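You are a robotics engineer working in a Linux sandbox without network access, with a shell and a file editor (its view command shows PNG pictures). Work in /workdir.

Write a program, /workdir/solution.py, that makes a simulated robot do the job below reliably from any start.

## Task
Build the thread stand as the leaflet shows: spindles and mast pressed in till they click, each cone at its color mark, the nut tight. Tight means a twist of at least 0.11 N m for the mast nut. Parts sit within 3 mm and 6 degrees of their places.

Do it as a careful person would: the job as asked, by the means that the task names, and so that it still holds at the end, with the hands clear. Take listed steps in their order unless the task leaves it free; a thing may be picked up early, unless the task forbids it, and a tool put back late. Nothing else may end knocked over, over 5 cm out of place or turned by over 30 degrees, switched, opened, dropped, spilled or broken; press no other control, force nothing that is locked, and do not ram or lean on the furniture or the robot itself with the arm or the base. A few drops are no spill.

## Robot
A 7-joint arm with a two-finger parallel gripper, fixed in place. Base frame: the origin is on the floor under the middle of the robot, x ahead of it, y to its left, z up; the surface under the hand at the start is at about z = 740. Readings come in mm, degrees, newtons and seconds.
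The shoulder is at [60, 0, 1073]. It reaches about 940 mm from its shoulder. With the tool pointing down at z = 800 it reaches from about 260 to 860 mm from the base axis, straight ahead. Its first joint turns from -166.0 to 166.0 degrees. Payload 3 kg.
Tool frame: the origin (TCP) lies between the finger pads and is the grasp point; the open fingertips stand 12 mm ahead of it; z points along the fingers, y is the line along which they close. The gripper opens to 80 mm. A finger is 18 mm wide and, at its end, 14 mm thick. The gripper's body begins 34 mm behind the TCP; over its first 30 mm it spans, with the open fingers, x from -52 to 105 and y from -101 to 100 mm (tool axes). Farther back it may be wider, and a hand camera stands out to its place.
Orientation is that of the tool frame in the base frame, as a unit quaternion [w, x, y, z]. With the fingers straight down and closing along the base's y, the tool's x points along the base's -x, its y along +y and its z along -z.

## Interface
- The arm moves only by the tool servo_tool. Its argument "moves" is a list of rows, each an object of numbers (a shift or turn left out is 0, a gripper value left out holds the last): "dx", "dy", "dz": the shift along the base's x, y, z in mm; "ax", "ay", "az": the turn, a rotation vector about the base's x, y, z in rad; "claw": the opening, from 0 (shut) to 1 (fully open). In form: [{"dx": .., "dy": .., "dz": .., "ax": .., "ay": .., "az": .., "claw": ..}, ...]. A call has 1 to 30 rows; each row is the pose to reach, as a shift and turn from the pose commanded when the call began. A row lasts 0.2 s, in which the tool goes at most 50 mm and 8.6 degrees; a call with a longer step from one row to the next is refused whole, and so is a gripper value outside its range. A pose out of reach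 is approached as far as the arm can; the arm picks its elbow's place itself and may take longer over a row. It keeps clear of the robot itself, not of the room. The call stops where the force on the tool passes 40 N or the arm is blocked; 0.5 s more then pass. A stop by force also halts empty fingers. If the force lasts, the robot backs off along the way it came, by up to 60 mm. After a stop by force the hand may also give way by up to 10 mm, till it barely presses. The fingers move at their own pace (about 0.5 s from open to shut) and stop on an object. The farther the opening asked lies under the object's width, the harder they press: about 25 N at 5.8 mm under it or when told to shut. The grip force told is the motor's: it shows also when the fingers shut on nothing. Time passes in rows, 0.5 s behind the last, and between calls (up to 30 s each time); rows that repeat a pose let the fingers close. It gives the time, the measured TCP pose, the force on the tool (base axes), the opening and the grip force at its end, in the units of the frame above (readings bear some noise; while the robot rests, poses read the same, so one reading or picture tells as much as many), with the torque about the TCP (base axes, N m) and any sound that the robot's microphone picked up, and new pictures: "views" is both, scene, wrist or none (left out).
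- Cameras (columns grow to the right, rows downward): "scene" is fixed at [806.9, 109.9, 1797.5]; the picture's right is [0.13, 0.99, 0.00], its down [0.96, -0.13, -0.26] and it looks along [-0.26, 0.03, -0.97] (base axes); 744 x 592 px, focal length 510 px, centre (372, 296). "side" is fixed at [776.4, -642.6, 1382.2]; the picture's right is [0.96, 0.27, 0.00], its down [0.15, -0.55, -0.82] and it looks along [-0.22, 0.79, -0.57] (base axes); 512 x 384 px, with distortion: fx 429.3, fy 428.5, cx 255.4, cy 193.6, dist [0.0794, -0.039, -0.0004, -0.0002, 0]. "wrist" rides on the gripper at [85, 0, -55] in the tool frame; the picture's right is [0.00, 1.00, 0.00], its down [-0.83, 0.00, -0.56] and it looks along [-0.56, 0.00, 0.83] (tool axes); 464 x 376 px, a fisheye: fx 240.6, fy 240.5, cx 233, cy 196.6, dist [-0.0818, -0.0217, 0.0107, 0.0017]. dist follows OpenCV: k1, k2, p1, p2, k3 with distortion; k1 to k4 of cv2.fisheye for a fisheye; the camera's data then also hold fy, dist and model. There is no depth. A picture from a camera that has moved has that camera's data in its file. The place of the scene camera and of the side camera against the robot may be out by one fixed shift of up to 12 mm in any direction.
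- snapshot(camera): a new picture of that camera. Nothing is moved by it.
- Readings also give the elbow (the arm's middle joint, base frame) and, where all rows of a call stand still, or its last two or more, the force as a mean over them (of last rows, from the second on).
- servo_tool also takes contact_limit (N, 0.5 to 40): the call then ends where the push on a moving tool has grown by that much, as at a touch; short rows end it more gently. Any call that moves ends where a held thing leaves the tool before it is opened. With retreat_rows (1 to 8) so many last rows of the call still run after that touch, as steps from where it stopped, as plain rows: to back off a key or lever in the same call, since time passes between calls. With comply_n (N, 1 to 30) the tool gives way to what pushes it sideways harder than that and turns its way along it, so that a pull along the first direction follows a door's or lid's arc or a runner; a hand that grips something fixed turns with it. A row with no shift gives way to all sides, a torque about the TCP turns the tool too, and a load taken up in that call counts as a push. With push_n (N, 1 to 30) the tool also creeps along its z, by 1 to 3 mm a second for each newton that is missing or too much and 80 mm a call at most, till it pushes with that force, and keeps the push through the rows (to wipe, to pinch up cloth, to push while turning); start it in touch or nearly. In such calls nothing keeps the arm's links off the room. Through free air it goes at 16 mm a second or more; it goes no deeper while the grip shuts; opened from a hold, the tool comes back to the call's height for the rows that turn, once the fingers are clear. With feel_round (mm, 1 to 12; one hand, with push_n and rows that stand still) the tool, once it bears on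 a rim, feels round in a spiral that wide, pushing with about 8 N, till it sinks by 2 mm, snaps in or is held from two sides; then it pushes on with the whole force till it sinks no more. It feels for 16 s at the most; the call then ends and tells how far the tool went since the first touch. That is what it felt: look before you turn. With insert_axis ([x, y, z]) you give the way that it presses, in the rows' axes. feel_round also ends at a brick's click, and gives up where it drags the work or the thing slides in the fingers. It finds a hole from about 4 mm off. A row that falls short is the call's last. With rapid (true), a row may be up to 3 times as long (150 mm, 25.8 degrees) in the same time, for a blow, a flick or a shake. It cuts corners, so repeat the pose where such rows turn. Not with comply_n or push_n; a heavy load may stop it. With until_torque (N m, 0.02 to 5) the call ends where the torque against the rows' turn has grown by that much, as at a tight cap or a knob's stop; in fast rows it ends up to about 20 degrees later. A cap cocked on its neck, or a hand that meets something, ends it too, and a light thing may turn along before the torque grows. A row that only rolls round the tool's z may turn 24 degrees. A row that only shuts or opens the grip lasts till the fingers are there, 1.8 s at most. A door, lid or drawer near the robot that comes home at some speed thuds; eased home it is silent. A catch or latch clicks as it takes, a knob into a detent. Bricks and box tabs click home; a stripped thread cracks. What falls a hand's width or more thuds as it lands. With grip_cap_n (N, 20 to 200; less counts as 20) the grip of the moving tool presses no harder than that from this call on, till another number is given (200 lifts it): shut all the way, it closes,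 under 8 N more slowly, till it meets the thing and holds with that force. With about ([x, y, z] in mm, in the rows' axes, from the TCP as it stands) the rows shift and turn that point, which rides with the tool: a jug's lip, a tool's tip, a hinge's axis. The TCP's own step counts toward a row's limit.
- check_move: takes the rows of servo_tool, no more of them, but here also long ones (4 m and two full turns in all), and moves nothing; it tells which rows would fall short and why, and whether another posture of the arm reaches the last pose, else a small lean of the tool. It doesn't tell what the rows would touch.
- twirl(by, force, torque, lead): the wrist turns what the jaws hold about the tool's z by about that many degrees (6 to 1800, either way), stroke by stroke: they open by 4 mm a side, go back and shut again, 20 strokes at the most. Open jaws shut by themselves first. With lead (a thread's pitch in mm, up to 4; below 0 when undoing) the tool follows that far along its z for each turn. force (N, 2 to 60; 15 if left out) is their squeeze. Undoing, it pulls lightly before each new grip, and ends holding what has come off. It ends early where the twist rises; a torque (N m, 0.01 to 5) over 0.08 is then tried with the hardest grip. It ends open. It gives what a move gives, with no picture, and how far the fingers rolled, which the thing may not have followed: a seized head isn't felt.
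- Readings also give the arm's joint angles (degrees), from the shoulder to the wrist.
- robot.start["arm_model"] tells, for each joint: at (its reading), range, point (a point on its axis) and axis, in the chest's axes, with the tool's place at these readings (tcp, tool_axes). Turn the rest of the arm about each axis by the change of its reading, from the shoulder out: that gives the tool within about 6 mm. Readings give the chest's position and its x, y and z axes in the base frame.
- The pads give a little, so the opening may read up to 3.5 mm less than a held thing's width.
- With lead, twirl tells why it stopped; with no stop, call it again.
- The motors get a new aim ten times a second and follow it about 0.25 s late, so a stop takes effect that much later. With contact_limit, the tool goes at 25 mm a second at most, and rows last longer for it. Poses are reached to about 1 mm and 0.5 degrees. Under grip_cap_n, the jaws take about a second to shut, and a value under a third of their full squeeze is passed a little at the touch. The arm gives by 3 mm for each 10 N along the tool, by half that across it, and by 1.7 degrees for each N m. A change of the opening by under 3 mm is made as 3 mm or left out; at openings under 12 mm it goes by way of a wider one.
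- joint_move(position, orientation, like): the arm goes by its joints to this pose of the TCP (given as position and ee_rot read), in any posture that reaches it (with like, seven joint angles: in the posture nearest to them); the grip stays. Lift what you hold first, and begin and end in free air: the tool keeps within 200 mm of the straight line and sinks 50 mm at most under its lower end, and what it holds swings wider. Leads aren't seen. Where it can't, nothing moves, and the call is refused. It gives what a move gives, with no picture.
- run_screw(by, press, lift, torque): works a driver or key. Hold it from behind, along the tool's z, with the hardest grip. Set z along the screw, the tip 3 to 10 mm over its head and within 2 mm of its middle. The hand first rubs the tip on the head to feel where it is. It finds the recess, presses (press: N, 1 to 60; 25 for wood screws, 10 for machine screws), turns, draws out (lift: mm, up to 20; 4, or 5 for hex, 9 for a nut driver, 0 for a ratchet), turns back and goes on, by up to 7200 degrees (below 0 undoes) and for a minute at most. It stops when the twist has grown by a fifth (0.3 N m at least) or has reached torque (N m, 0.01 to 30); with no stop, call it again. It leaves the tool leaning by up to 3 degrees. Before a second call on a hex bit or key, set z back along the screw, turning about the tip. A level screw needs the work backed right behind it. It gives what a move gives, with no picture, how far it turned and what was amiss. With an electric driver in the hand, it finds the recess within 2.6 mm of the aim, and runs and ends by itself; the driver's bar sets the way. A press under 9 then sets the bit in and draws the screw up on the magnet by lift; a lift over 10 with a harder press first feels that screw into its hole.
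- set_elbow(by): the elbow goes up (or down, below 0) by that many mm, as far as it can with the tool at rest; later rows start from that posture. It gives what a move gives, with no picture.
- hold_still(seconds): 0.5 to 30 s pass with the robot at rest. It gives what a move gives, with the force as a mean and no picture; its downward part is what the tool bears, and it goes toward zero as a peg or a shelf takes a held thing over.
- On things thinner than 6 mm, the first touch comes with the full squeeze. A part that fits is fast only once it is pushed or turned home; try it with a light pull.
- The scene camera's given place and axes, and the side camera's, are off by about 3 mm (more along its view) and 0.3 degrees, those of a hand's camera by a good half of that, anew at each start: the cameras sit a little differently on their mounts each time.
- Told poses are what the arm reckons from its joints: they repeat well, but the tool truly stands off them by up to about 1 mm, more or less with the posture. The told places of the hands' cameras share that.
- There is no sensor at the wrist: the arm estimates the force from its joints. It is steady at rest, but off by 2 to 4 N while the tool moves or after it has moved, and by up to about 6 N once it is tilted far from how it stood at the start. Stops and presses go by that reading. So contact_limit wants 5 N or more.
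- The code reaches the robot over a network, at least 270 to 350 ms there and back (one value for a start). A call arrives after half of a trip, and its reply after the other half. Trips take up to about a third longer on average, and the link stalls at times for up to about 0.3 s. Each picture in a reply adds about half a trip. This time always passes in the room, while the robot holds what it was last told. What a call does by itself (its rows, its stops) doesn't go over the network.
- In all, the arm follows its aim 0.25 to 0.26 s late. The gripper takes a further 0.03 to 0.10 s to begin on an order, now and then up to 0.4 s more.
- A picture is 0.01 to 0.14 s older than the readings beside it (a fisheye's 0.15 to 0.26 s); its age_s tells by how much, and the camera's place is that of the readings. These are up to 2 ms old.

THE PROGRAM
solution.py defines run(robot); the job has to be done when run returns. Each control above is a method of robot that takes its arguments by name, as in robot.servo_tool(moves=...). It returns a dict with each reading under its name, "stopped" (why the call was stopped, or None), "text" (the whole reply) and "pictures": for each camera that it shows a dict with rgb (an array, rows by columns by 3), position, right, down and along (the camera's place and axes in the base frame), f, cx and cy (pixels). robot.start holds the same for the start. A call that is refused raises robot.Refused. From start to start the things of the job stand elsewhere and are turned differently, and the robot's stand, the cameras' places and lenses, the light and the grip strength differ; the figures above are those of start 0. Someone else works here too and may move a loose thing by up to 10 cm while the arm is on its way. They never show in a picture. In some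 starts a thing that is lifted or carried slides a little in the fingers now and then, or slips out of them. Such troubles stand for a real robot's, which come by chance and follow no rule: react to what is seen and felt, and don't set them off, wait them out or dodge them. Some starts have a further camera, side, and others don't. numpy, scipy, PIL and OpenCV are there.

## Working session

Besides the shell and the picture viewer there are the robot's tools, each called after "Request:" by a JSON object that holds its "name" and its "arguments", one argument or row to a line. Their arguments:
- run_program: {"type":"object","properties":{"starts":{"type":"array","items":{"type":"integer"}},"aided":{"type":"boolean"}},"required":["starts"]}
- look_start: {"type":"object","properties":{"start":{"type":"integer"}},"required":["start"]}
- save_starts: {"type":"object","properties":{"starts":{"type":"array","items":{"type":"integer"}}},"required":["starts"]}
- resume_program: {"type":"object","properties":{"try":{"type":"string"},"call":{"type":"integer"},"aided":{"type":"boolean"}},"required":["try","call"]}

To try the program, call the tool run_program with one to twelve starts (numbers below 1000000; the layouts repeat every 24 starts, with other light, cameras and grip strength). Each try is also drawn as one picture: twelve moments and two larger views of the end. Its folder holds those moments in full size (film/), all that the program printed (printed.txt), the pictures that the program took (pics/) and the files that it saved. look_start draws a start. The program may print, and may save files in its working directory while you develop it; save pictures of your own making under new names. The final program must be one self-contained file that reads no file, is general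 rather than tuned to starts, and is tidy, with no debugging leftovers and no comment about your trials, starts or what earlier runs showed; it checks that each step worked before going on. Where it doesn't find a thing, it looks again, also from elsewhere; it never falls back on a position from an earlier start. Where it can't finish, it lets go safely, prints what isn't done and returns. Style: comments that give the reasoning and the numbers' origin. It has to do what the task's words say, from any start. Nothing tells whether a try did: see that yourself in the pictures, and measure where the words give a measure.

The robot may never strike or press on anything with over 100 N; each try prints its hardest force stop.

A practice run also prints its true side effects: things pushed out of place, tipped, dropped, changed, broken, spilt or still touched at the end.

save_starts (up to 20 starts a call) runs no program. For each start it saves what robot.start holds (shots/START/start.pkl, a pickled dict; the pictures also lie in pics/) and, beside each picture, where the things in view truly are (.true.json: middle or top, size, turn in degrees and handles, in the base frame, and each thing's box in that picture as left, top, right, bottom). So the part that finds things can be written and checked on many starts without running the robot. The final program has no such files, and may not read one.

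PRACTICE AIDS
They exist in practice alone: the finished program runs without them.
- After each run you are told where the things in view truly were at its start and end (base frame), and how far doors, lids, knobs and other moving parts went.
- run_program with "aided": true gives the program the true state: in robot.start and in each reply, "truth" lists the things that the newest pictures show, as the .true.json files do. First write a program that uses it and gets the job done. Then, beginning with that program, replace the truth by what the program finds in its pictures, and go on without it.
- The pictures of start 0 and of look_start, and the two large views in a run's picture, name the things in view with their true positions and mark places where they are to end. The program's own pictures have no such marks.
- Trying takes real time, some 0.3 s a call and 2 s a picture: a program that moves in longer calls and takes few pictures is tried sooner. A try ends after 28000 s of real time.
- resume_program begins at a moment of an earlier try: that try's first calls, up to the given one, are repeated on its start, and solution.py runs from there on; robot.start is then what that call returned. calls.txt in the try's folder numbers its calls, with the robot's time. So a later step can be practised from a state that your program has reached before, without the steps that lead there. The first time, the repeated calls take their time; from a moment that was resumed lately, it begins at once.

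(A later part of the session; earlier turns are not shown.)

```bash
cd /workdir; cat src/e_arm.py src/f_space.py
```

```text
# ---------------------------------------------------------------------------- the arm

class Joints:
    """The arm's model: which poses it reaches with the elbow up, and where its links then are."""

    MARGINS = np.array([6, 6, 6, 2, 8, 6, 8])       # kept from the joints' limits

    def __init__(self, start):
        model = start["arm_model"]
        chest = Pose(start["chest position"], np.array(start["chest axes"], float).T)
        self.at = np.radians(model["at"])
        self.low, self.high = np.radians(np.array(model["range"], float).T
                                         + [self.MARGINS, -self.MARGINS])
        self.points = chest.out(np.array(model["point"], float))
        self.axes = unit(np.array(model["axis"], float) @ chest.axes.T)
        tool_axes = Rotation.from_matrix(np.array(model["tool_axes"], float).T).as_matrix()
        self.tool = chest @ Pose(model["tcp"], tool_axes)
        self.shoulder = self.points[1]

    def forward(self, q):
        """For rows of joint angles: the joints' points and axes, the TCP and the tool's axes."""
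        axes, shift = np.tile(np.eye(3), (len(q), 1, 1)), np.zeros((len(q), 3))
        joint_points, joint_axes = [], []
        for point, axis, angle in zip(self.points, self.axes, (q - self.at).T):
            joint_points.append(axes @ point + shift)
            joint_axes.append(axes @ axis)
            axes = axes @ Rotation.from_rotvec(angle[:, None] * axis).as_matrix()
            shift = joint_points[-1] - axes @ point
        return (np.stack(joint_points, 1), np.stack(joint_axes, 1),
                axes @ self.tool.origin + shift, axes @ self.tool.axes)

    def solve(self, poses):
        """For poses in the base frame: whether each is reached, and its wrist and elbow."""
        goal, goal_axes = np.array([p.origin for p in poses]), np.array([p.axes for p in poses])
        first = np.array([bearing(p.origin - 200 * p.axes[:, 2] - self.shoulder) for p in poses])
        heading = np.array([heading_and_lean(p.axes)[0] for p in poses])
        q = np.tile([0.0, 10, 0, 110, 0, 60, 0], (len(poses), 1))
        q[:, 0], q[:, 6] = first, wrap(first - heading, -45)
        q = np.radians(q)
        free = np.array([1, 1, 0, 1, 1, 1, 1])      # the third joint at 0 keeps the elbow up
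        for _ in range(30):
            points, axes, tcp, tool_axes = self.forward(q)
            miss = np.c_[(goal - tcp) / 300, Rotation.from_matrix(
                goal_axes @ tool_axes.transpose(0, 2, 1)).as_rotvec()]
            rates = np.concatenate([np.cross(axes, tcp[:, None] - points) / 300, axes], 2)
            rates = rates * free[:, None]
            step = rates @ np.linalg.solve(rates.transpose(0, 2, 1) @ rates + 0.002 * np.eye(6),
                                           miss[..., None])
            q = np.clip(q + np.clip(step[..., 0], -0.35, 0.35), self.low, self.high)
        # An elbow bent by less than 35 degrees is nearly stretched and holds the tool badly.
        reached = (abs(miss).max(axis=1) < 0.004) & (q[:, 3] > np.radians(35))
        return reached, points[:, 4], points[:, 3]


class Slipped(Failed):
    """The held thing has left the fingers."""


class Arm:
    """The robot's calls in the kit's frame, with the commanded pose kept track of."""

    FAST, CAREFUL, SLOW = 45.0, 20.0, 4.0       # mm a row

    def __init__(self, robot):
        self.robot = robot
        self.joints = Joints(robot.start)
        self.kit, self.mount, self.white = IDENTITY, np.zeros(6), np.ones(3)
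        self.note(robot.start)
        self.aim = self.pose

    def set_frame(self, kit):
        change = kit.inverse() @ self.kit
        self.kit, self.pose, self.aim = kit, change @ self.pose, change @ self.aim

    @property
    def shoulder(self):
        return self.kit.into(self.joints.shoulder)

    def note(self, reply):
        self.reply = reply
        told = Rotation.from_quat(np.roll(reply["ee_rot"], -1)).as_matrix()
        self.pose = self.kit.inverse() @ Pose(reply["position"], told)
        self.opening, self.squeeze = reply["opening"], reply["finger_force"]
        return reply

    def reaches(self, poses):
        reached, wrist, elbow = self.joints.solve([self.kit @ p for p in poses])
        return reached, self.kit.into(wrist), self.kit.into(elbow)

    def look(self, camera="wrist"):
        picture = self.robot.snapshot(camera=camera)["pictures"][camera]
        if camera != "wrist":
            return View(picture, self.kit)
        view = View(picture, self.kit, self.mount, self.white)
        fingers, body, _ = hand_blocks(self.opening, self.pose)
        view.hand, view.tool = fingers + body[:3], self.pose
        return view

    def rows(self, path):
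        return [dict(zip(("dx", "dy", "dz", "ax", "ay", "az"), map(float, np.r_[
            self.kit.axes @ (pose.origin - self.aim.origin),
            self.kit.axes @ np.radians(turn_between(self.aim.axes, pose.axes))])))
            for pose in path]

    def could_follow(self, path):
        """Asks the robot, which knows its own body and present posture."""
        some = [path[i] for i in np.unique(np.linspace(0, len(path) - 1, 16).round().astype(int))]
        try:
            return "fall short" not in self.robot.check_move(moves=self.rows(some))["text"]
        except self.robot.Refused:
            return False

    def follow(self, path, opening=None, **options):
        """Runs the poses as rows. Gives why it stopped, or None."""
        for first in range(0, len(path), 30):
            part = path[first:first + 30]
            rows = self.rows(part)
            if opening is not None:
                rows[0]["claw"] = float(np.clip(opening / 80, 0, 1))
            reply = self.note(self.robot.servo_tool(moves=rows, **options))
            stopped = reply["stopped"] or ("out of reach" if "out of reach" in reply["text"] else None)
            self.aim = self.pose if stopped else part[-1]
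            if stopped:
                return stopped
        return None

    def move(self, path, opening=None):
        """A move through free air, which has to arrive."""
        stopped = self.follow(path + path[-1:], opening)
        if stopped and "left the tool" in stopped:
            raise Slipped("it slipped out of the fingers")
        if stopped:
            raise Failed("the arm was stopped: " + stopped)
        # Poses are reached to about 1 mm and 0.5 degrees. More than that is left over from
        # a push, which has moved the commanded pose.
        if self.misses(path[-1]) > 1.3:
            self.aim = self.pose
            self.follow(line(self.aim, path[-1], self.CAREFUL) + path[-1:])
            if self.misses(path[-1]) > 4:
                self.aim = self.pose
                raise Failed("the arm fell short of its pose")

    def misses(self, goal):
        return max(length(self.pose.origin - goal.origin),
                   1.5 * length(turn_between(self.pose.axes, goal.axes)))

    def go(self, goal, speed=CAREFUL, opening=None):
        self.move(line(self.aim, goal, speed), opening)

    def feel(self, goal, limit, speed=SLOW):
        """Goes straight toward the goal till the push grows by limit (N). True at a touch."""
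        start = self.aim
        way = unit(goal.origin - start.origin)
        # A stop comes 0.25 s late, so the last 6 mm, where a touch is likeliest, go slowly.
        near = between(goal, start, min(1.0, 6 / (length(goal.origin - start.origin) + 1e-9)))
        stopped = self.follow(line(start, near, speed) + line(near, goal, min(speed, 2.0)),
                              contact_limit=limit)
        if stopped and "left the tool" in stopped:
            raise Slipped("it slipped out of the fingers")
        if stopped:     # the command stays on the row's line
            self.aim = start.shifted(way * (way @ (self.pose.origin - start.origin)))
        return bool(stopped)

    def feel_round(self, push):
        """Seeks the hole in a spiral, as far round as the robot can find it, and pushes down."""
        self.follow([self.aim] * 3, push_n=push, feel_round=4, insert_axis=[0, 0, -1])
        self.aim = self.pose

    def grip(self, opening):
        return self.follow([self.aim] * 2, opening)

    def heard(self, *sounds):
        return any(sound in row for row in self.reply["text"].splitlines()
                   if row.startswith("heard") for sound in sounds)


def paced(pose_at, speed, pieces=12):
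    """Rows along a path (a pose for each share from 0 to 1), with a gentle start and end."""
    shares = np.linspace(0, 1, pieces + 1)
    poses = [pose_at(s) for s in shares]
    turn_rate = min(8.0, 1.0 + speed / 5)       # degrees a row; 8.6 are allowed
    effort = np.cumsum([0] + [max(length(b.origin - a.origin) / speed, 1e-6,
                                  length(turn_between(a.axes, b.axes)) / turn_rate)
                              for a, b in zip(poses, poses[1:])])
    steps = np.ones(int(np.ceil(effort[-1])))
    if len(steps) > 1 and speed > Arm.CAREFUL / 2:
        steps = np.r_[0.5, steps[1:], 0.5]
    efforts = steps.cumsum() / steps.sum() * effort[-1]
    return [pose_at(share) for share in np.interp(efforts, effort, shares)]


def between(start, goal, share):
    return Pose(start.origin + share * (goal.origin - start.origin),
                turn(share * turn_between(start.axes, goal.axes)) @ start.axes)


def line(start, goal, speed):
    return paced(lambda share: between(start, goal, share), speed, 1)


def chain(poses, speed):
    """Rows through poses that lie close together."""
    def pose_at(share):
        i = min(int(share * pieces), pieces - 1)
        return between(poses[i], poses[i + 1], share * pieces - i)

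    pieces = len(poses) - 1
    return paced(pose_at, speed, pieces)


def posture(pose, shoulder):
    """How the hand is turned and leans, seen along the arm."""
    side = bearing(pose.origin - shoulder)
    heading, lean = heading_and_lean(pose.axes)
    # The last joint lets the hand face from 119 degrees right to 209 left of the arm.
    return np.r_[wrap(heading - side, 45), turn(-side * UP) @ lean]


def pose_in(posture, place, shoulder):
    side = turn(UP * bearing(place - shoulder))
    return Pose(place, side @ turn(posture[1:]) @ hand_down(posture[0]))


def arc(start, goal, shoulder, speed):
    """Rows that swing round the shoulder, turning the hand the way that its last joint can."""
    def polar(pose, near):
        offset = pose.origin - shoulder
        return np.r_[wrap(bearing(offset), near), length(offset[:2]), offset[2],
                     posture(pose, shoulder)]

    def pose_at(share):
        now = a + share * (b - a)
        return pose_in(now[3:], shoulder + now[1] * compass(now[0]) + now[2] * UP, shoulder)

    a = polar(start, 0)
    b = polar(goal, a[0])
    return paced(pose_at, speed)


# ---------------------------------------------------------------------------- room to move

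CAMERA = np.array([85.0, 0.0, -55.0])       # the hand camera's place in the tool's frame


@lru_cache(maxsize=None)
def hand_skin(opening):
    """Points on the fingers and on the rest of the hand, closer together than a rod is thick."""
    fingers, body, camera = hand_blocks(opening)
    rest = np.vstack([block.skin(7.5) for block in body + camera])
    return np.vstack([block.skin(5) for block in fingers]), rest[rest[:, 2] > -119]


class NoView(Failed):
    """The hand camera can't be brought to see a place."""


class Relief:
    """For each place on the table, the height of the tallest thing within a margin of it."""

    STEP, CORNER, SIZE = 4.0, np.array([-800, -700]), np.array([400, 300])

    def __init__(self, things, margin):
        heights = floor_under(self.CORNER + self.STEP * np.moveaxis(np.indices(self.SIZE), 0, 2))
        points = np.vstack([thing.skin(self.STEP) for thing in things])
        np.maximum.at(heights, self.cells(points), points[:, 2])
        self.heights = cv2.dilate(heights.astype(np.float32), disc(margin / self.STEP))

    def cells(self, points):
        index = np.rint((points[:, :2] - self.CORNER) / self.STEP).astype(int)
        return tuple(np.clip(index, 0, self.SIZE - 1).T)

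    def rise_for(self, points):
        """How far the points have to rise to be over everything."""
        return float((self.heights[self.cells(points)] - points[:, 2]).max())


class Space:
    """What stands where, and the moves that keep the hand and its load clear of it."""

    REACHED_HEIGHT = 980.0      # up to here the hand can rise from every pose that is chosen

    def __init__(self, arm):
        self.arm = arm
        fixed = fixtures()
        self.floors, self.fixed = fixed[:3], fixed[3:]
        self.loose, self.built = [], []     # parts that lie about, and those in their seats
        self.load = None        # what the hand holds, in the tool's frame

    def covers(self, but=None):
        """What may hide a part or be in its way."""
        return self.fixed + [part for part in self.loose + self.built if part is not but]

    def room(self, pose, opening, taken=None, floors=True):
        """The hand's clearance from what stands about; below 0 where it can't go.

        Only the fingers may come close to the floors (table, board, base) and to the thing
        that is to be taken.
        """
        fingers, rest = (pose.out(points) for points in hand_skin(round(opening)))
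        wrist = pose.origin - np.outer(np.arange(125, 260, 25), pose.axes[:, 2])
        others = self.covers(taken)
        near = self.floors + [taken] * (taken is not None)
        if floors and (clearance(fingers, near, 1) < 0.6 or clearance(rest, near, 3) < 2.5):
            return -1.0
        room = clearance(fingers, others, 30) - 1.5
        if room > 0:
            room = clearance(rest, others, room + 3) - 3
        return min(room, clearance(wrist, others + self.floors, 90) - 52)

    def ranked(self, options, opening, taken=None, rise=0):
        """Yields the options (cost, pose, ...) that the arm can take, best first.

        The pose has to be in reach from above, too. Less than 20 mm of room adds to the cost.
        """
        options, waiting = sorted(options, key=lambda option: option[0]), []
        for first in range(0, len(options), 40):
            some = options[first:first + 40]
            poses = [option[1].at_height(max(z, option[1].origin[2] + up))
                     for option in some
                     for z, up in ((0, 0), (870, rise), (self.REACHED_HEIGHT, rise))]
            reached, wrists, elbows = self.arm.reaches(poses)
            for i, option in enumerate(some):
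                while waiting and waiting[0][0] <= option[0]:
                    yield heapq.heappop(waiting)[2]
                if not reached[3 * i:3 * i + 3].all():
                    continue
                forearm = np.linspace(wrists[3 * i], elbows[3 * i], 8)
                room = min(self.room(option[1], opening, taken),
                           clearance(forearm, self.floors + self.covers(), 100) - 70)
                if room > 0:
                    crowding = 6 * max(0.0, 1 - room / 20) ** 2
                    heapq.heappush(waiting, (option[0] + crowding, first + i, option))
        while waiting:
            yield heapq.heappop(waiting)[2]

    def best(self, options, opening, taken=None, rise=0):
        """The best option that the robot confirms it can get to from here, or None."""
        for option in islice(self.ranked(options, opening, taken, rise), 10):
            path = self.route(option[1].shifted(rise * UP), opening)
            if path and self.arm.could_follow(path + [option[1]]):
                return option
        return None

    def turning_cost(self, pose):
        """A small cost for turning the hand far, or near to the end of its last joint."""
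        twist, now = (posture(p, self.arm.shoulder)[0] for p in (pose, self.arm.aim))
        return abs(twist - now) / 200 + (abs(twist - 45) / 130) ** 4

    def ascent(self, pose, z):
        """Corners of the way from a pose up to a height; the stretched arm is drawn in on top."""
        top = pose.at_height(max(z, pose.origin[2]))
        if top.origin[2] <= max(self.REACHED_HEIGHT, pose.origin[2]):
            return [pose, top]
        inward = unit((self.arm.shoulder - top.origin) * [1, 1, 0])
        tops = [top.shifted(inward * step) for step in (0, 30, 60, 100, 150)]
        drawn_in = self.arm.reaches(tops)[0].argmax()
        bend = pose.at_height(max(self.REACHED_HEIGHT, pose.origin[2]))
        return [pose, bend, tops[drawn_in]] if drawn_in else [pose, top]

    def route(self, goal, opening):
        """Rows that lead to the goal, or None."""
        return (self.load and self.low_route(goal, opening)) or self.high_route(goal, opening)

    def low_route(self, goal, opening):
        """Rows that carry the load low over open ground, where a slip does the least harm."""
        start, shoulder = self.arm.aim, self.arm.shoulder
        relief, load = Relief(self.covers(), 14), self.load.skin(8)
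        wrist = Block((-45, 45, -45, 45, -260, -120)).skin(15)
        points = np.vstack([*hand_skin(round(opening)), wrist, load])
        a, b = start.origin, goal.origin
        first, last = posture(start, shoulder), posture(goal, shoulder)
        ways = [np.array([a, b])] + [
            np.array([a, [a[0] + share * (b[0] - a[0]), lane, 0], [b[0], lane, 0], b])
            for lane, share in product((-127, -170, -205, -240), (0, 0.35, 0.7))]
        routes = []
        for corners in ways:
            marks = np.r_[0, np.linalg.norm(np.diff(corners[:, :2], axis=0), axis=1).cumsum()]
            shares = np.linspace(0, 1, int(max(marks[-1] / 9, length(last - first) / 4)) + 2)
            x, y = (np.interp(shares * marks[-1], marks, corners[:, k]) for k in (0, 1))
            poses = [pose_in(first + share * (last - first), np.array([*place, 0]), shoulder)
                     for share, *place in zip(shares, x, y)]
            z = np.array([relief.rise_for(pose.out(points)) + 10 for pose in poses])
            z[0], z[-1] = max(z[0], a[2]), max(z[-1], b[2])
            # It skips short dips, and climbs by two in one at most so that it cuts no corners.
            z = grey_closing(z, 11, mode="nearest")
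            z = (z - 2 * max(marks[-1], 40) * abs(shares[:, None] - shares)).max(axis=1)
            poses = [start, *map(Pose.at_height, poses, z), goal]
            routes.append((fall_risk(poses, load), poses))
        for _, poses in sorted(routes, key=lambda route: route[0])[:5]:
            rows = [*line(start, poses[1], 28), *chain(poses[1:-1], 28), *line(poses[-2], goal, 20)]
            if self.arm.reaches(rows)[0].all():
                return rows
        return None

    def high_route(self, goal, opening):
        """Rows that go up, swing across at the least safe height and come down at the goal."""
        start, shoulder = self.arm.aim, self.arm.shoulder
        load = self.load.skin(8) if self.load is not None else None
        speed = Arm.FAST if load is None else 0.8 * Arm.FAST
        z = min(max(start.origin[2], goal.origin[2]), self.REACHED_HEIGHT)
        if length((goal.origin - start.origin)[:2]) > 130:
            # Loose things may have been moved since they were seen; the tallest is a cone.
            points = np.vstack([*hand_skin(round(opening)), *[load] * (load is not None)])
            hanging = max(-(points @ pose.axes[2]).min() for pose in (start, goal))
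            z = max(z, BOARD + CONES["red"].height + 20 + hanging)
        for z in np.arange(z, 1200, 20):
            up, down = self.ascent(start, z), self.ascent(goal, z)[::-1]
            across = up[1:] + arc(up[-1], down[0], shoulder, 22) + down[:-1]
            if all(self.room(pose, opening, floors=False) > 12
                   and (load is None or clearance(pose.out(load), self.covers(), 16) > 15)
                   for pose in across):
                legs = [*[line(a, b, speed) for a, b in zip(up, up[1:])],
                        arc(up[-1], down[0], shoulder, speed),
                        *[line(a, b, 0.7 * speed) for a, b in zip(down, down[1:])]]
                return [pose for leg in legs for pose in leg]
        return None

    def travel(self, goal, opening=None):
        path = self.route(goal, max(self.arm.opening, opening or 0))
        if path is None:
            raise Failed("no clear way for the hand")
        self.arm.move(path, opening)

    def view_of(self, target, distance, heading, slant=10.0):
        """Takes a picture of the target from as near to this way as the arm can.

        The slant is that of the line of sight, from straight down toward the heading.
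        """
        options = []
        for turned, tilt, more, farther in product(
                (0, 20, -20, 45, -45, 90, -90, 135, -135, 180), (0, 20, -20, 40), (0, 15, 30),
                (0, 50, 110)):
            # The camera sees from just behind the tool's z to 55 degrees ahead of it.
            if -4 <= slant + more - tilt <= 46:
                axes, angle = hand_down(heading + turned, tilt), np.radians(slant + more)
                eye = target + (distance + farther) * (
                    np.cos(angle) * UP - np.sin(angle) * compass(heading + turned))
                options.append((abs(turned) / 30 + abs(tilt) / 12 + more / 15 + farther / 40,
                                Pose(eye - axes @ CAMERA, axes)))
        option = self.best(options, 80 if self.load is None else self.arm.opening)
        if option is None:
            raise NoView("there is no place to look from")
        self.travel(option[1])
        return self.arm.look()


def fall_risk(poses, load):
    """A measure of how badly a load could fall on its way through the poses.

    The height of the fall counts, most over the stand. So do the table's edge and the narrow
    gap between the base and the leaflet, where the hand could hardly get at it.
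    """
    lowest = np.array([points[points[:, 2].argmin()] for points in (p.out(load) for p in poses)])
    fall = (lowest[:, 2] - floor_under(lowest)) * np.where(inside(BASE_AREA, lowest, 15), 3, 1)
    harm = (40 + fall + 120 * inside((-220, 220, -100, 200), lowest)
            + 120 * ~inside(TABLE_AREA, lowest, -80))
    return harm[1:] @ np.linalg.norm(np.diff([pose.origin for pose in poses], axis=0), axis=1)
```

```bash
cd /workdir; cat src/g_eyes.py
```

```text
# ---------------------------------------------------------------------------- finding things

class Lost(Failed):
    """A part is not where it was thought to be."""

    def __init__(self, why, place):
        super().__init__(why)
        self.place = place


class Missing(Failed):
    """A part is not to be found anywhere."""


class Eyes:
    """Finds the kit and its parts, and keeps the picture of the table up to date."""

    # Points that the hand camera looks at to cover the board and the table round it.
    SURVEY = ((330, -40), (330, -220), (110, -260), (-110, -260), (-330, -230), (-330, -10))
    GROUND = (-540, 540, -365, 130)
    # A part that fell may also be behind the base, or have rolled far.
    GAP = ((-110, -20), (110, -20))
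    RIM = ((-480, -200), (-400, 170), (400, 170), (480, -200))
    WHOLE_TABLE = (-555, 555, -365, 330)

    def __init__(self, space):
        self.space, self.arm = space, space.arm
        self.earlier = []       # pictures from before anything was moved
        self.mirages = []       # what looked like a part, but wasn't one to the fingers

    def find_kit(self, scene):
        """Sets the kit's frame: roughly from the scene camera, then from the base's holes."""
        arm = self.arm
        for aside in (50, -100, None):
            kit, quality = kit_in_scene(View(scene))
            if quality > 0.4:
                arm.set_frame(kit)
                if self.calibrate_on_base():
                    return
            if aside is not None:
                # The arm may have hidden the board: swing it away, high up, and look again.
                side = bearing(arm.aim.origin - arm.shoulder) + aside
                arm.go(arm.aim.at_height(1120), Arm.FAST)
                goal = Pose(arm.shoulder + 420 * compass(side), hand_down(side)).at_height(1120)
                arm.move(arc(arm.aim, goal, arm.shoulder, Arm.FAST))
                scene = arm.look("scene").picture
        raise Failed("the stand's base is not to be seen")

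    def calibrate_on_base(self):
        """Looks at the base's five holes from several sides. False if they aren't there."""
        arm, sightings = self.arm, []
        middle = BASE_HOLES.mean(axis=0)
        for distance, heading, slant in ((270, 90, 15), (190, 160, 20), (170, 90, 35),
                                         (170, 90, 5), (190, 20, 20), (200, -60, 15)):
            view = self.space.view_of(middle, distance, heading, slant)
            found = dark_holes(view, (-190, 190, -190, -30), BASE, 8.5)
            pairs = match_holes(found, BASE_HOLES, 5.0)
            if len(pairs) >= (4 if sightings else 5):
                sightings.append((view.picture, [i for i, _ in pairs],
                                  view.project(np.array([point for _, point in pairs]))))
                kit, arm.mount, error = calibrate(sightings, arm.kit)
                arm.set_frame(kit)
            elif not sightings and distance < 200:
                return False
        return len(sightings) >= 3 and error < 1.0

    def read_marks(self):
        """The colours of the marks on the base's front, in the order of the spindle holes."""
        top = np.array([[x, y, BASE] for x in range(-130, 131, 20) for y in (-145, -105)], float)
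        patch = np.array([[x, 0, z] for x in (-6, -3, 0, 3, 6) for z in (-12.5, -11, -9.5)])
        for heading, slant in ((90, 45), (70, 55), (110, 35)):
            view = self.space.view_of(np.array([0, BASE_AREA[2], 760.0]), 200, heading, slant)
            # The base's top is white, which gives the camera's colour cast.
            view.white = self.arm.white = np.median(view.colours(view.project(top)), axis=0)
            share = {(colour, i): view.has_colour(colour, patch + [x, BASE_AREA[2], BASE]).mean()
                     for colour in CONES for i, x in enumerate(SPINDLE_HOLES[:, 0])}
            order = max(permutations(CONES), key=lambda o: sum(share[c, i] for i, c in enumerate(o)))
            if sum(share[colour, i] > 0.4 for i, colour in enumerate(order)) >= 3:
                return order
        raise Failed("the colour marks can't be read")

    def find_rods(self):
        """Looks along the rack for the spindles and masts."""
        views = [self.space.view_of(np.array([x, -10, 820.0]), 170, heading, 30)
                 for x, heading in ((-345, 90), (-225, 70))]
        for mouth in RACK_HOLES:
            rod, score = max((rod_in_hole(views, kind, mouth, self.space.fixed)
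                              for kind in (SPINDLE, LOWER_MAST, UPPER_MAST)), key=lambda t: t[1])
            if score > ROD_SEEN:
                self.space.loose.append(rod)

    def take_stock(self):
        """Finds the loose parts. The pictures are kept, to tell later what is new in a place."""
        self.find_rods()
        behind_base = self.space.view_of(np.array([0, 0, 769.0]), 170, 90, 15)
        self.note_parts([behind_base], (-200, 200, -100, 40), BAR)
        views = self.survey(self.SURVEY, 90)
        for kind, count in {**dict.fromkeys(CONES.values(), 1), PAD: 4, NUT: 1, HOLDER: 4}.items():
            self.note_parts(views, self.GROUND, kind, count)
        self.earlier += [behind_base, *views]

    def survey(self, places, heading):
        views = []
        for x, y in places:
            with suppress(NoView):      # a far corner may be out of reach
                views.append(self.space.view_of(np.array([x, y, 760.0]), 260, heading, 12))
        return views

    def note_parts(self, views, area, kind, count=1):
        """Adds up to so many parts of a kind that the views show and that aren't known yet."""
        known = self.space.floors[2:] + self.space.covers()
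        if kind is BAR:
            found = find_bar(views, area, known)
        elif kind.rod:
            found = (self.rod_in_free_hole(views, kind)
                     or find_fallen_rod(views, kind, area, known + self.mirages, self.earlier))
        else:
            found = find_round_parts(views, kind, area, known + self.mirages, count)
        self.space.loose += found
        return found

    def rod_in_free_hole(self, views, kind):
        """A rod that slips over a hole drops back into it. Gives a list of one or none."""
        space = self.space
        sockets = [part.point(part.kind.height) for part in space.built if part.kind is LOWER_MAST]
        tried = [rod_in_hole(views, kind, mouth, space.covers())
                 for mouth in (*RACK_HOLES, *BASE_HOLES, *sockets)
                 if clearance(mouth[None] + 10 * UP, space.loose + space.built, 3) > 2]
        rod, score = max(tried, key=lambda pair: pair[1])
        return [rod] * bool(score > ROD_SEEN)

    def review(self, views, area):
        """Finds the loose parts again that a falling one has knocked aside."""
        space = self.space
        for part in [p for p in space.loose if inside(area, p.middle) and not p.kind.rod]:
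            near = nearest_views(views, part.middle)
            if near and slide(near, part, 4, space.covers(part))[1] < ROD_SEEN:
                space.loose.remove(part)
                if not self.note_parts(views, area, part.kind):
                    space.loose.append(part)        # it may only be hidden

    def search(self, kind, near):
        """Looks for one more part of a kind: round a place, then all over from two sides."""
        if near is not None:
            target, views = np.array([near[0], near[1], 765.0]), []
            for heading, slant in ((90, 5), (45, 28), (135, 28)):
                with suppress(NoView):
                    views.append(self.space.view_of(target, 220, heading, slant))
            area = np.clip(np.repeat(near[:2], 2) + [-190, 190, -190, 190],
                           np.repeat(self.GROUND[::2], 2), np.repeat(self.GROUND[1::2], 2))
            found = self.note_parts(views, area, kind)
            self.review(views, area)
            if found:
                return
        for places, heading in ((self.SURVEY + self.GAP, 90), (self.SURVEY + self.GAP + self.RIM, 30)):
            if self.note_parts(self.survey(places, heading), self.WHOLE_TABLE, kind):
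                return
        raise Missing(f"no {kind.name} is to be seen")

    def forget(self, part, why="it isn't where it was last seen"):
        self.space.loose.remove(part)
        raise Lost(why, part.middle)

    def renew(self, part, seen):
        self.space.loose[self.space.loose.index(part)] = seen
        return seen

    def look_at(self, part, heading):
        """Looks down on a part from close by. Gives the part as it is now, and the views."""
        kind, lying = part.kind, part.tilt > 35
        if kind.rod and lying:      # from both sides, which gives its height and shows its ends
            ways = [(120, bearing(part.axis) + side, 22) for side in (90, -90)]
        else:       # what is tall shows only its top from straight above
            slant = 5 if lying or kind.height < 60 else 20 if kind.rod else 30
            ways = [(170 if kind is BAR else 130, heading, slant)]
        target = part.middle if lying else part.point(kind.grip)
        views = [self.space.view_of(target, *way) for way in ways]
        seen, score = follow_up(views, part, self.space.covers(part))
        if score < (ROD_SEEN if kind.rod else SEEN):
            self.forget(part)
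        return self.renew(part, seen), views

    def look_again(self, part, views):
        """Checks from where the hand is that the part is still there, and fits it to all views."""
        view, covers = self.arm.look(), self.space.covers(part)
        if slide([view], part, 5, covers)[1] < ROD_SEEN:
            self.forget(part)
        return self.renew(part, settle([*views, view], part, covers)[0])

    def check_load(self):
        """Measures how the held part sits in the fingers. It may have slid down or swung."""
        view, covers = self.arm.look(), self.space.covers()
        tool, held = view.tool, self.space.load.moved(view.tool)
        score = likeness([view], held, covers)[0]
        best = (held, score + 0.08)
        pinch = tool.out(np.array([0, 0, 5.0]))
        for angle in (0,) if score > SURE or held.kind is PAD else range(-60, 61, 6):
            axes = turn(angle * tool.axes[:, 1])
            swung = held.moved(Pose(pinch - axes @ pinch, axes))
            ways = (tool.axes[:, 0], UP) if held.kind is PAD else (swung.axis,)
            slid, slid_score = slide([view], swung, 8 if held.kind is PAD else 14, covers, ways)
            best = max(best, (slid, slid_score - abs(angle) / 600), key=lambda pair: pair[1])
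        seen = fit([view], best[0], (0.7, 0.2, 1.0, 0.7, 2.5, 0.7 if held.kind is BAR else 2.5),
                   covers, tool.axes, tool.origin)
        # The hold as reckoned is better than this one picture unless they clearly differ.
        differs = length(seen.point(0) - held.point(0)) > 2 or angle_between(seen.axis, held.axis) > 4
        if differs and likeness([view], seen, covers)[0] > max(ROD_SEEN, score):
            self.space.load = seen.moved(tool.inverse())

    def at_seat(self, seat, just_left):
        """The part as it is seen on its rod, whether down or stuck, or None.

        Where the hand has just left it, the first look is from there.
        """
        covers, seen = self.space.covers(), None
        for way in [None] * just_left + [(170, 90, 45), (170, 45, 35)]:
            view = self.arm.look() if way is None else self.space.view_of(seat.part.middle, *way)
            down, score = slide([view], seat.part, 4, covers, ways=(UP,))
            stuck, stuck_score = slide([view], seat.part.shifted(seat.entry / 2 * UP),
                                       seat.entry / 2 + 2, covers, ways=(UP,))
            if stuck_score > max(SEEN, score + 0.1):
                seen = stuck
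            elif score > ROD_SEEN and colour_share([view], down) > 0.3:
                return down
        return seen
```

```bash
cd /workdir; cat src/h_hands.py
```

```text
# ---------------------------------------------------------------------------- handling parts

# How far the hand can lie over before it meets a table that its fingertips are near: with the
# camera underneath (a slant above 0), and the other way.
FLATTEST = (-58.0, 33.0)


def righting_lean(kind):
    """A lean from which a part still drops back on its foot: half of that at which it tips."""
    return 0.0 if kind.rod else 0.55 * np.degrees(np.arctan2(kind.radii[0], 0.45 * kind.height))


def slant_of(part, axes):
    """The angle between the fingers and the part's axis, signed as the tilt of hand_down."""
    return float(np.degrees(np.arctan2(-part.axis @ axes[:, 0], -part.axis @ axes[:, 2])))


def way_up(pose):
    """The steepest way along the fingers' faces, in which they leave a part without a push."""
    return unit(UP - pose.axes[2, 1] * pose.axes[:, 1])


def grip_height(part):
    """Where a part is gripped; a fallen one far enough from its top for the whole pad."""
    return part.kind.grip if part.tilt < 35 else min(part.kind.grip, part.kind.height - 6)


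def hover_for(grasp, part, opening):
    """The pose on the way to the grasp with the fingertips 15 mm short of the part."""
    up = way_up(grasp)
    near = part.skin(8)
    near = near[np.linalg.norm(np.cross(near - grasp.origin, up), axis=1) < 45]
    fingers = grasp.out(hand_skin(round(opening))[0])
    return grasp.shifted(up * ((near @ up).max() - (fingers @ up).min() + 15))


def squared(load):
    """A part in the tool's frame once the pads have centred it and squared it to their faces."""
    if load.kind is BAR:
        across = load.pose.axes[:, 1]
        axes, pinch = turn(swing(across, EY * np.sign(across[1]))), load.middle
    else:
        axes = turn(swing(load.axis, load.axis * [1, 0, 1]))
        height = np.clip((4 * UP - load.point(0)) @ load.axis, 0, load.kind.height)
        pinch = load.point(height)
    return load.moved(Pose(pinch * [1, 0, 1] - axes @ pinch, axes))


def at_rest(part):
    """How a part comes to rest that is let go just over the floor."""
    floor = floor_under(part.middle)
    if part.kind is BAR:
        return Bar([*part.middle[:2], floor + BAR.height / 2], bearing(part.pose.axes[:, 0]))
    if not part.kind.rod and part.tilt <= righting_lean(part.kind) + 3:
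        return Part.standing(part.kind, [*part.point(0)[:2], floor])
    tilt, height = min(part.kind.rests, key=lambda rest: abs(rest[0] - 90))
    return Part(part.kind, [*part.middle[:2], floor + height], tilted(tilt, bearing(part.axis)))


def holding(load, target):
    """The hand's poses that put the held part at the target, turned every way round."""
    spins = (0, 180) if load.kind is BAR else range(0, 360, 15)
    return [target.pose @ Pose(np.zeros(3), turn(UP * spin)) @ load.pose.inverse()
            for spin in spins]


# Slants at which a part may go to its seat. The nut has to turn about the fingers' axis, and
# the hold on a pad or holder is too short to aim it from the side.
SLANTS = {NUT: (-8, 8), PAD: (-25, 25), HOLDER: (-25, 25)}
ANY_SLANT = (-100, 55)


class Hands:
    """Picks parts up, carries them and lets them go."""

    def __init__(self, space, eyes):
        self.space, self.eyes, self.arm = space, eyes, space.arm
        self.width = 0.0        # of the held part, where it is gripped

    def placings(self, seat, load):
        """The hand's poses that bring a load to its seat, as (cost, pose, how far short of it).

        The hand's body meets the spindle's top before a pad or holder is down, so those
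        slide the rest of the way.
        """
        low, high = SLANTS.get(seat.kind, ANY_SLANT)
        if not low < slant_of(load, np.eye(3)) < high:
            return []
        return [(short / 6 + self.space.turning_cost(pose), pose.shifted(short * UP), short)
                for pose in holding(load, seat.part)
                for short in (range(0, 46, 3) if seat.kind in (PAD, HOLDER) else (0,))]

    @lru_cache(maxsize=None)
    def placeable(self, seat, slant):
        """Whether a part that is held at this slant can go straight to the seat."""
        part = seat.part
        load = part.moved(Pose(part.point(part.kind.grip), hand_down(0, slant)).inverse())
        return any(self.space.ranked(self.placings(seat, load), part.kind.width + 10, seat.onto,
                                     seat.entry + 20))

    def hand_axes(self, part, seat, makeshift):
        """Yields ways to turn the hand with the fingers closing across a part, as (cost, axes)."""
        if part.kind is BAR:    # rolled by about 16 degrees, the hand fits behind the bare base
            for roll, side, heading in product((0, 16, 17.5, 19), (1, -1), (0, 180)):
                yield roll ** 2 / 25, part.pose.axes @ turn(side * roll * EX) @ hand_down(heading)
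            return
        frame = turn(swing(UP, part.axis)) if part.tilt > 3 else np.eye(3)
        if part.tilt > 170:
            frame = turn(180 * EX)
        first = bearing(part.axis) if 8 < part.tilt < 170 else 0
        if 35 < part.tilt < 145:    # the fingers come down on both sides, or rolled off a wall
            spins = [s + roll for s in (0, 180) for roll in (0, 8, -8, 20, -20, 35, -35)]
        else:
            spins = range(0, 360, 15)
        slants = range(-50, 51, 10) if part.tilt < 8 else range(-175, 181, 5)
        for slant, spin in product(slants, spins):
            axes = frame @ hand_down(first + spin, slant)
            tilt, roll = angle_between(axes[:, 2], -UP), abs(90 - angle_between(axes[:, 1], UP))
            if tilt > 60 or (part.tilt < 35 and abs(slant) > 60):
                continue
            left = abs(slant - np.clip(slant, *FLATTEST))       # its lean if it is stood down
            if not makeshift and self.placeable(seat, slant):
                cost = abs(slant) / 5 + tilt / 30
            elif left <= righting_lean(part.kind):
                cost = 22 + left / 4 + tilt / 15
            elif part.tilt > 145:       # it has to be laid on its side first
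                cost = 40 + left / 4
            else:
                cost = 40 + tilt / 10
            if part.kind.rod and part.tilt > 35:    # a tilted finger has only its corner down
                cost += (tilt / 12) ** 2
            yield cost + roll / 4 * (part.tilt > 35), axes

    def grasps(self, part, seat, height=None):
        """Ways to take a part at a height, by default the right one, as (cost, pose)."""
        kind, options, makeshift = part.kind, [], height is not None
        height = height if makeshift else grip_height(part)
        fingers = hand_skin(round(kind.width_at(height) + 8))[0]
        fingers = fingers[fingers[:, 2] > 0]
        for cost, axes in self.hand_axes(part, seat, makeshift):
            pose = Pose(part.point(height), axes)
            # The fingertips stay 2 mm over what the part rests on.
            points = pose.out(fingers)
            sunk = max(0.0, (floor_under(points) - points[:, 2]).max() + 2.0)
            if sunk < 13.5:     # else the pads would not get down to its axis
                pose = pose.shifted(sunk * way_up(pose))
                options.append((cost + sunk / 4 * (kind is PAD) + self.space.turning_cost(pose), pose))
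        return options

    def choose_grasp(self, part, seat):
        """The best grasp and the part's width there, with the opening for it.

        That is 18 mm more than the part, less where it's tight. A long part whose top is out
        of reach is gripped anywhere, to be moved to a better place.
        """
        kind = part.kind
        elsewhere = sorted(np.arange(10, kind.height - 9, 12), key=lambda h: abs(h - kind.height / 2))
        for height in [None, *elsewhere]:
            options = self.grasps(part, seat, height)
            width = kind.width_at(grip_height(part) if height is None else height)
            choices = [(option[0] - spare / 5, option[1], width, width + spare) for spare in (18, 9)
                       for option in [self.space.best(options, width + spare, part)] if option]
            if choices:
                return min(choices, key=lambda choice: choice[0])[1:]
        raise Failed("the hand can't get at it")

    def take(self, part, seat):
        """Looks at a part twice, goes down to it by touch, grips it and lifts it."""
        arm, space, eyes = self.arm, self.space, self.eyes
        grasp = self.choose_grasp(part, seat)[0]
        part, views = eyes.look_at(part, heading_and_lean(grasp.axes)[0])
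        for tries_left in (2, 1, 0):
            grasp, self.width, opening = self.choose_grasp(part, seat)
            hover = hover_for(grasp, part, opening)
            if arm.misses(hover) < 8:
                break
            space.travel(hover, opening)
            if tries_left:      # it may have been moved meanwhile
                part = eyes.look_again(part, views)
        arm.go(hover, opening=opening)
        if arm.feel(grasp, 7, 6) and length(arm.pose.origin - grasp.origin) > 3:
            arm.go(hover)
            eyes.forget(part, "the hand met something on its way down")
        if part.kind.rod and grasp.origin[2] - floor_under(grasp.origin) < 19:
            # A lying rod is so thin that the fingertips have to be all but on the floor.
            arm.feel(grasp.shifted(-5 * UP), 5, 1)
            arm.follow([arm.aim.shifted(0.8 * UP)] * 2)
        if not self.clamp(part.kind):
            closed_at = arm.opening
            arm.grip(opening)
            arm.go(hover)
            if likeness([arm.look()], part, space.covers(part))[0] > ROD_SEEN and closed_at < 3:
                eyes.mirages.append(part)
            eyes.forget(part, f"the fingers closed to {closed_at:.0f} mm")
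        space.loose.remove(part)
        space.load = squared(part.moved(arm.pose.inverse()))
        # What was lying may swing down between the pads, so it is lifted by its length.
        lying = part.tilt > 35 and part.kind.height > 60
        arm.go(arm.aim.shifted(way_up(grasp) * (part.kind.height if lying else 25)), 10)
        if lying:
            eyes.check_load()

    def clamp(self, kind):
        """Closes the fingers. True if they stop on something of the part's width."""
        arm = self.arm
        # Foam is pinched by 14 mm, which holds it with about 8 N. It may spring off the pads
        # at the first touch, which ends the call early.
        closed, gives = (PAD.width - 14, 17) if kind is PAD else (0, 9)
        for _ in range(3):
            if not arm.grip(closed):
                break
        return arm.squeeze > 2.5 and max(self.width - gives, 3) < arm.opening < self.width + 5

    def bring(self, seat):
        """Carries the held part to hang over its seat.

        Gives the hand's pose at the seat, and how far short of that it has to let go; None
        if the part can't be put there with this hold.
        """
        arm, space = self.arm, self.space
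        for _ in range(3):
            option = space.best(self.placings(seat, space.load), self.width + 10, seat.onto,
                                seat.entry + 20)
            if option is None:
                return None
            goal, before = option[1].shifted(-option[2] * UP), space.load
            space.travel(goal.shifted((seat.entry + 20) * UP))
            self.eyes.check_load()
            better = goal @ before.pose @ space.load.pose.inverse()
            if (length(better.origin - goal.origin) < 4
                    and length(turn_between(goal.axes, better.axes)) < 4):
                break
        arm.go(better.shifted((seat.entry + 5) * UP), 10)
        return better, option[2]

    def let_go(self):
        """Takes any push off, opens by 6 mm a side and rises clear of the part."""
        arm = self.arm
        if arm.misses(arm.aim) > 1:
            arm.follow([arm.pose] * 2)
        self.space.load = None
        arm.follow([arm.aim] * 3, self.width + 11)
        arm.go(arm.aim.shifted(45 * way_up(arm.aim)))

    def free_spots(self, radius):
        """Level places with room round them, as (cost, point on the floor)."""
        ring = radius * np.array([compass(a) for a in range(0, 360, 45)])
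        things = self.space.floors[2:] + self.space.covers()
        spots = []
        for x, y in product(np.arange(-490, 491, 35.0), np.arange(-300, -30, 30.0)):
            spot = np.array([x, y, 0.0])
            floors = floor_under(spot + ring)
            spot[2] = floors[0]
            room = clearance(spot + np.outer((4, 20), UP), things, 150) - radius
            if np.ptp(floors) == 0 and room > 25:
                # On the board, a part has farther to roll before it falls off the table.
                spots.append((-room / 30 + length((spot - self.arm.aim.origin)[:2]) / 250
                              + 3 * ~inside(BOARD_AREA, spot, -radius - 20)
                              + abs(length((spot - self.arm.shoulder)[:2]) - 540) / 100, spot))
        return sorted(spots, key=lambda pair: pair[0])[:30]

    def resting_options(self):
        """Poses of the hand that stand the held part down or lay it down, as (cost, pose).

        A part that can't be stood up with this hold is laid across the arm's reach, the way
        in which the hand can lie over farthest.
        """
        load, shoulder = self.space.load, self.arm.shoulder
        kind, skin, options = load.kind, load.skin(8), []
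        slant = slant_of(load, np.eye(3))
        spots = self.free_spots(max(kind.width, kind.height * (abs(slant) > 60)) / 2 + 12)
        for tilt in {*np.arange(-55, 56, 5.0), float(np.clip(slant, -58, 58))}:
            lean = abs(wrap(slant - tilt))
            if lean <= righting_lean(kind):
                cost, lying = lean / 5, False
            elif abs(lean - 92) < 38:
                cost, lying = 20 + abs(lean - 92) / 3 + abs(tilt) / 10, True
            else:
                continue
            for heading in range(0, 360, 15):
                axes = hand_down(heading, tilt)
                points = skin @ axes.T
                offset = [*(axes @ load.middle)[:2], points[:, 2].min()]
                for spot_cost, spot in spots:
                    radial = abs(np.cos(np.radians(heading - bearing(spot - shoulder))))
                    options.append((cost + spot_cost + 8 * radial * lying, Pose(spot - offset, axes)))
        return options

    def parking_options(self):
        """Poses of the hand that lay the bar on the table beside the board."""
        options = []
        for x, y in product((-500, -475, 475, 500), (-190, -150, -110, -70)):
            bar = Bar([x, y, TABLE + 4], 90)
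            room = clearance(bar.skin(20), self.space.covers(), 70)
            away = length((bar.middle - self.arm.shoulder)[:2])
            options += [(-room / 10 + abs(away - 520) / 150 + self.space.turning_cost(pose), pose)
                        for pose in holding(self.space.load, bar) if room > 15]
        return options

    def set_down(self):
        """Puts the held part on a free spot, to be taken again with a better hold."""
        arm, space = self.arm, self.space
        options = self.parking_options() if space.load.kind is BAR else self.resting_options()
        # Where the fingertips stand out under the part, it drops the last few millimetres.
        option = space.best([(cost + drop / 2, pose.shifted(drop * UP))
                             for cost, pose in options for drop in (0, 2.5, 5, 8)],
                            self.width + 10)
        if option is None:
            raise Failed("there is no room to set it down")
        space.travel(option[1].shifted(18 * UP))
        arm.feel(option[1].shifted(-1 * UP), 5, 3)
        part = space.load.moved(arm.pose)
        self.let_go()
        space.loose.append(at_rest(part))
```

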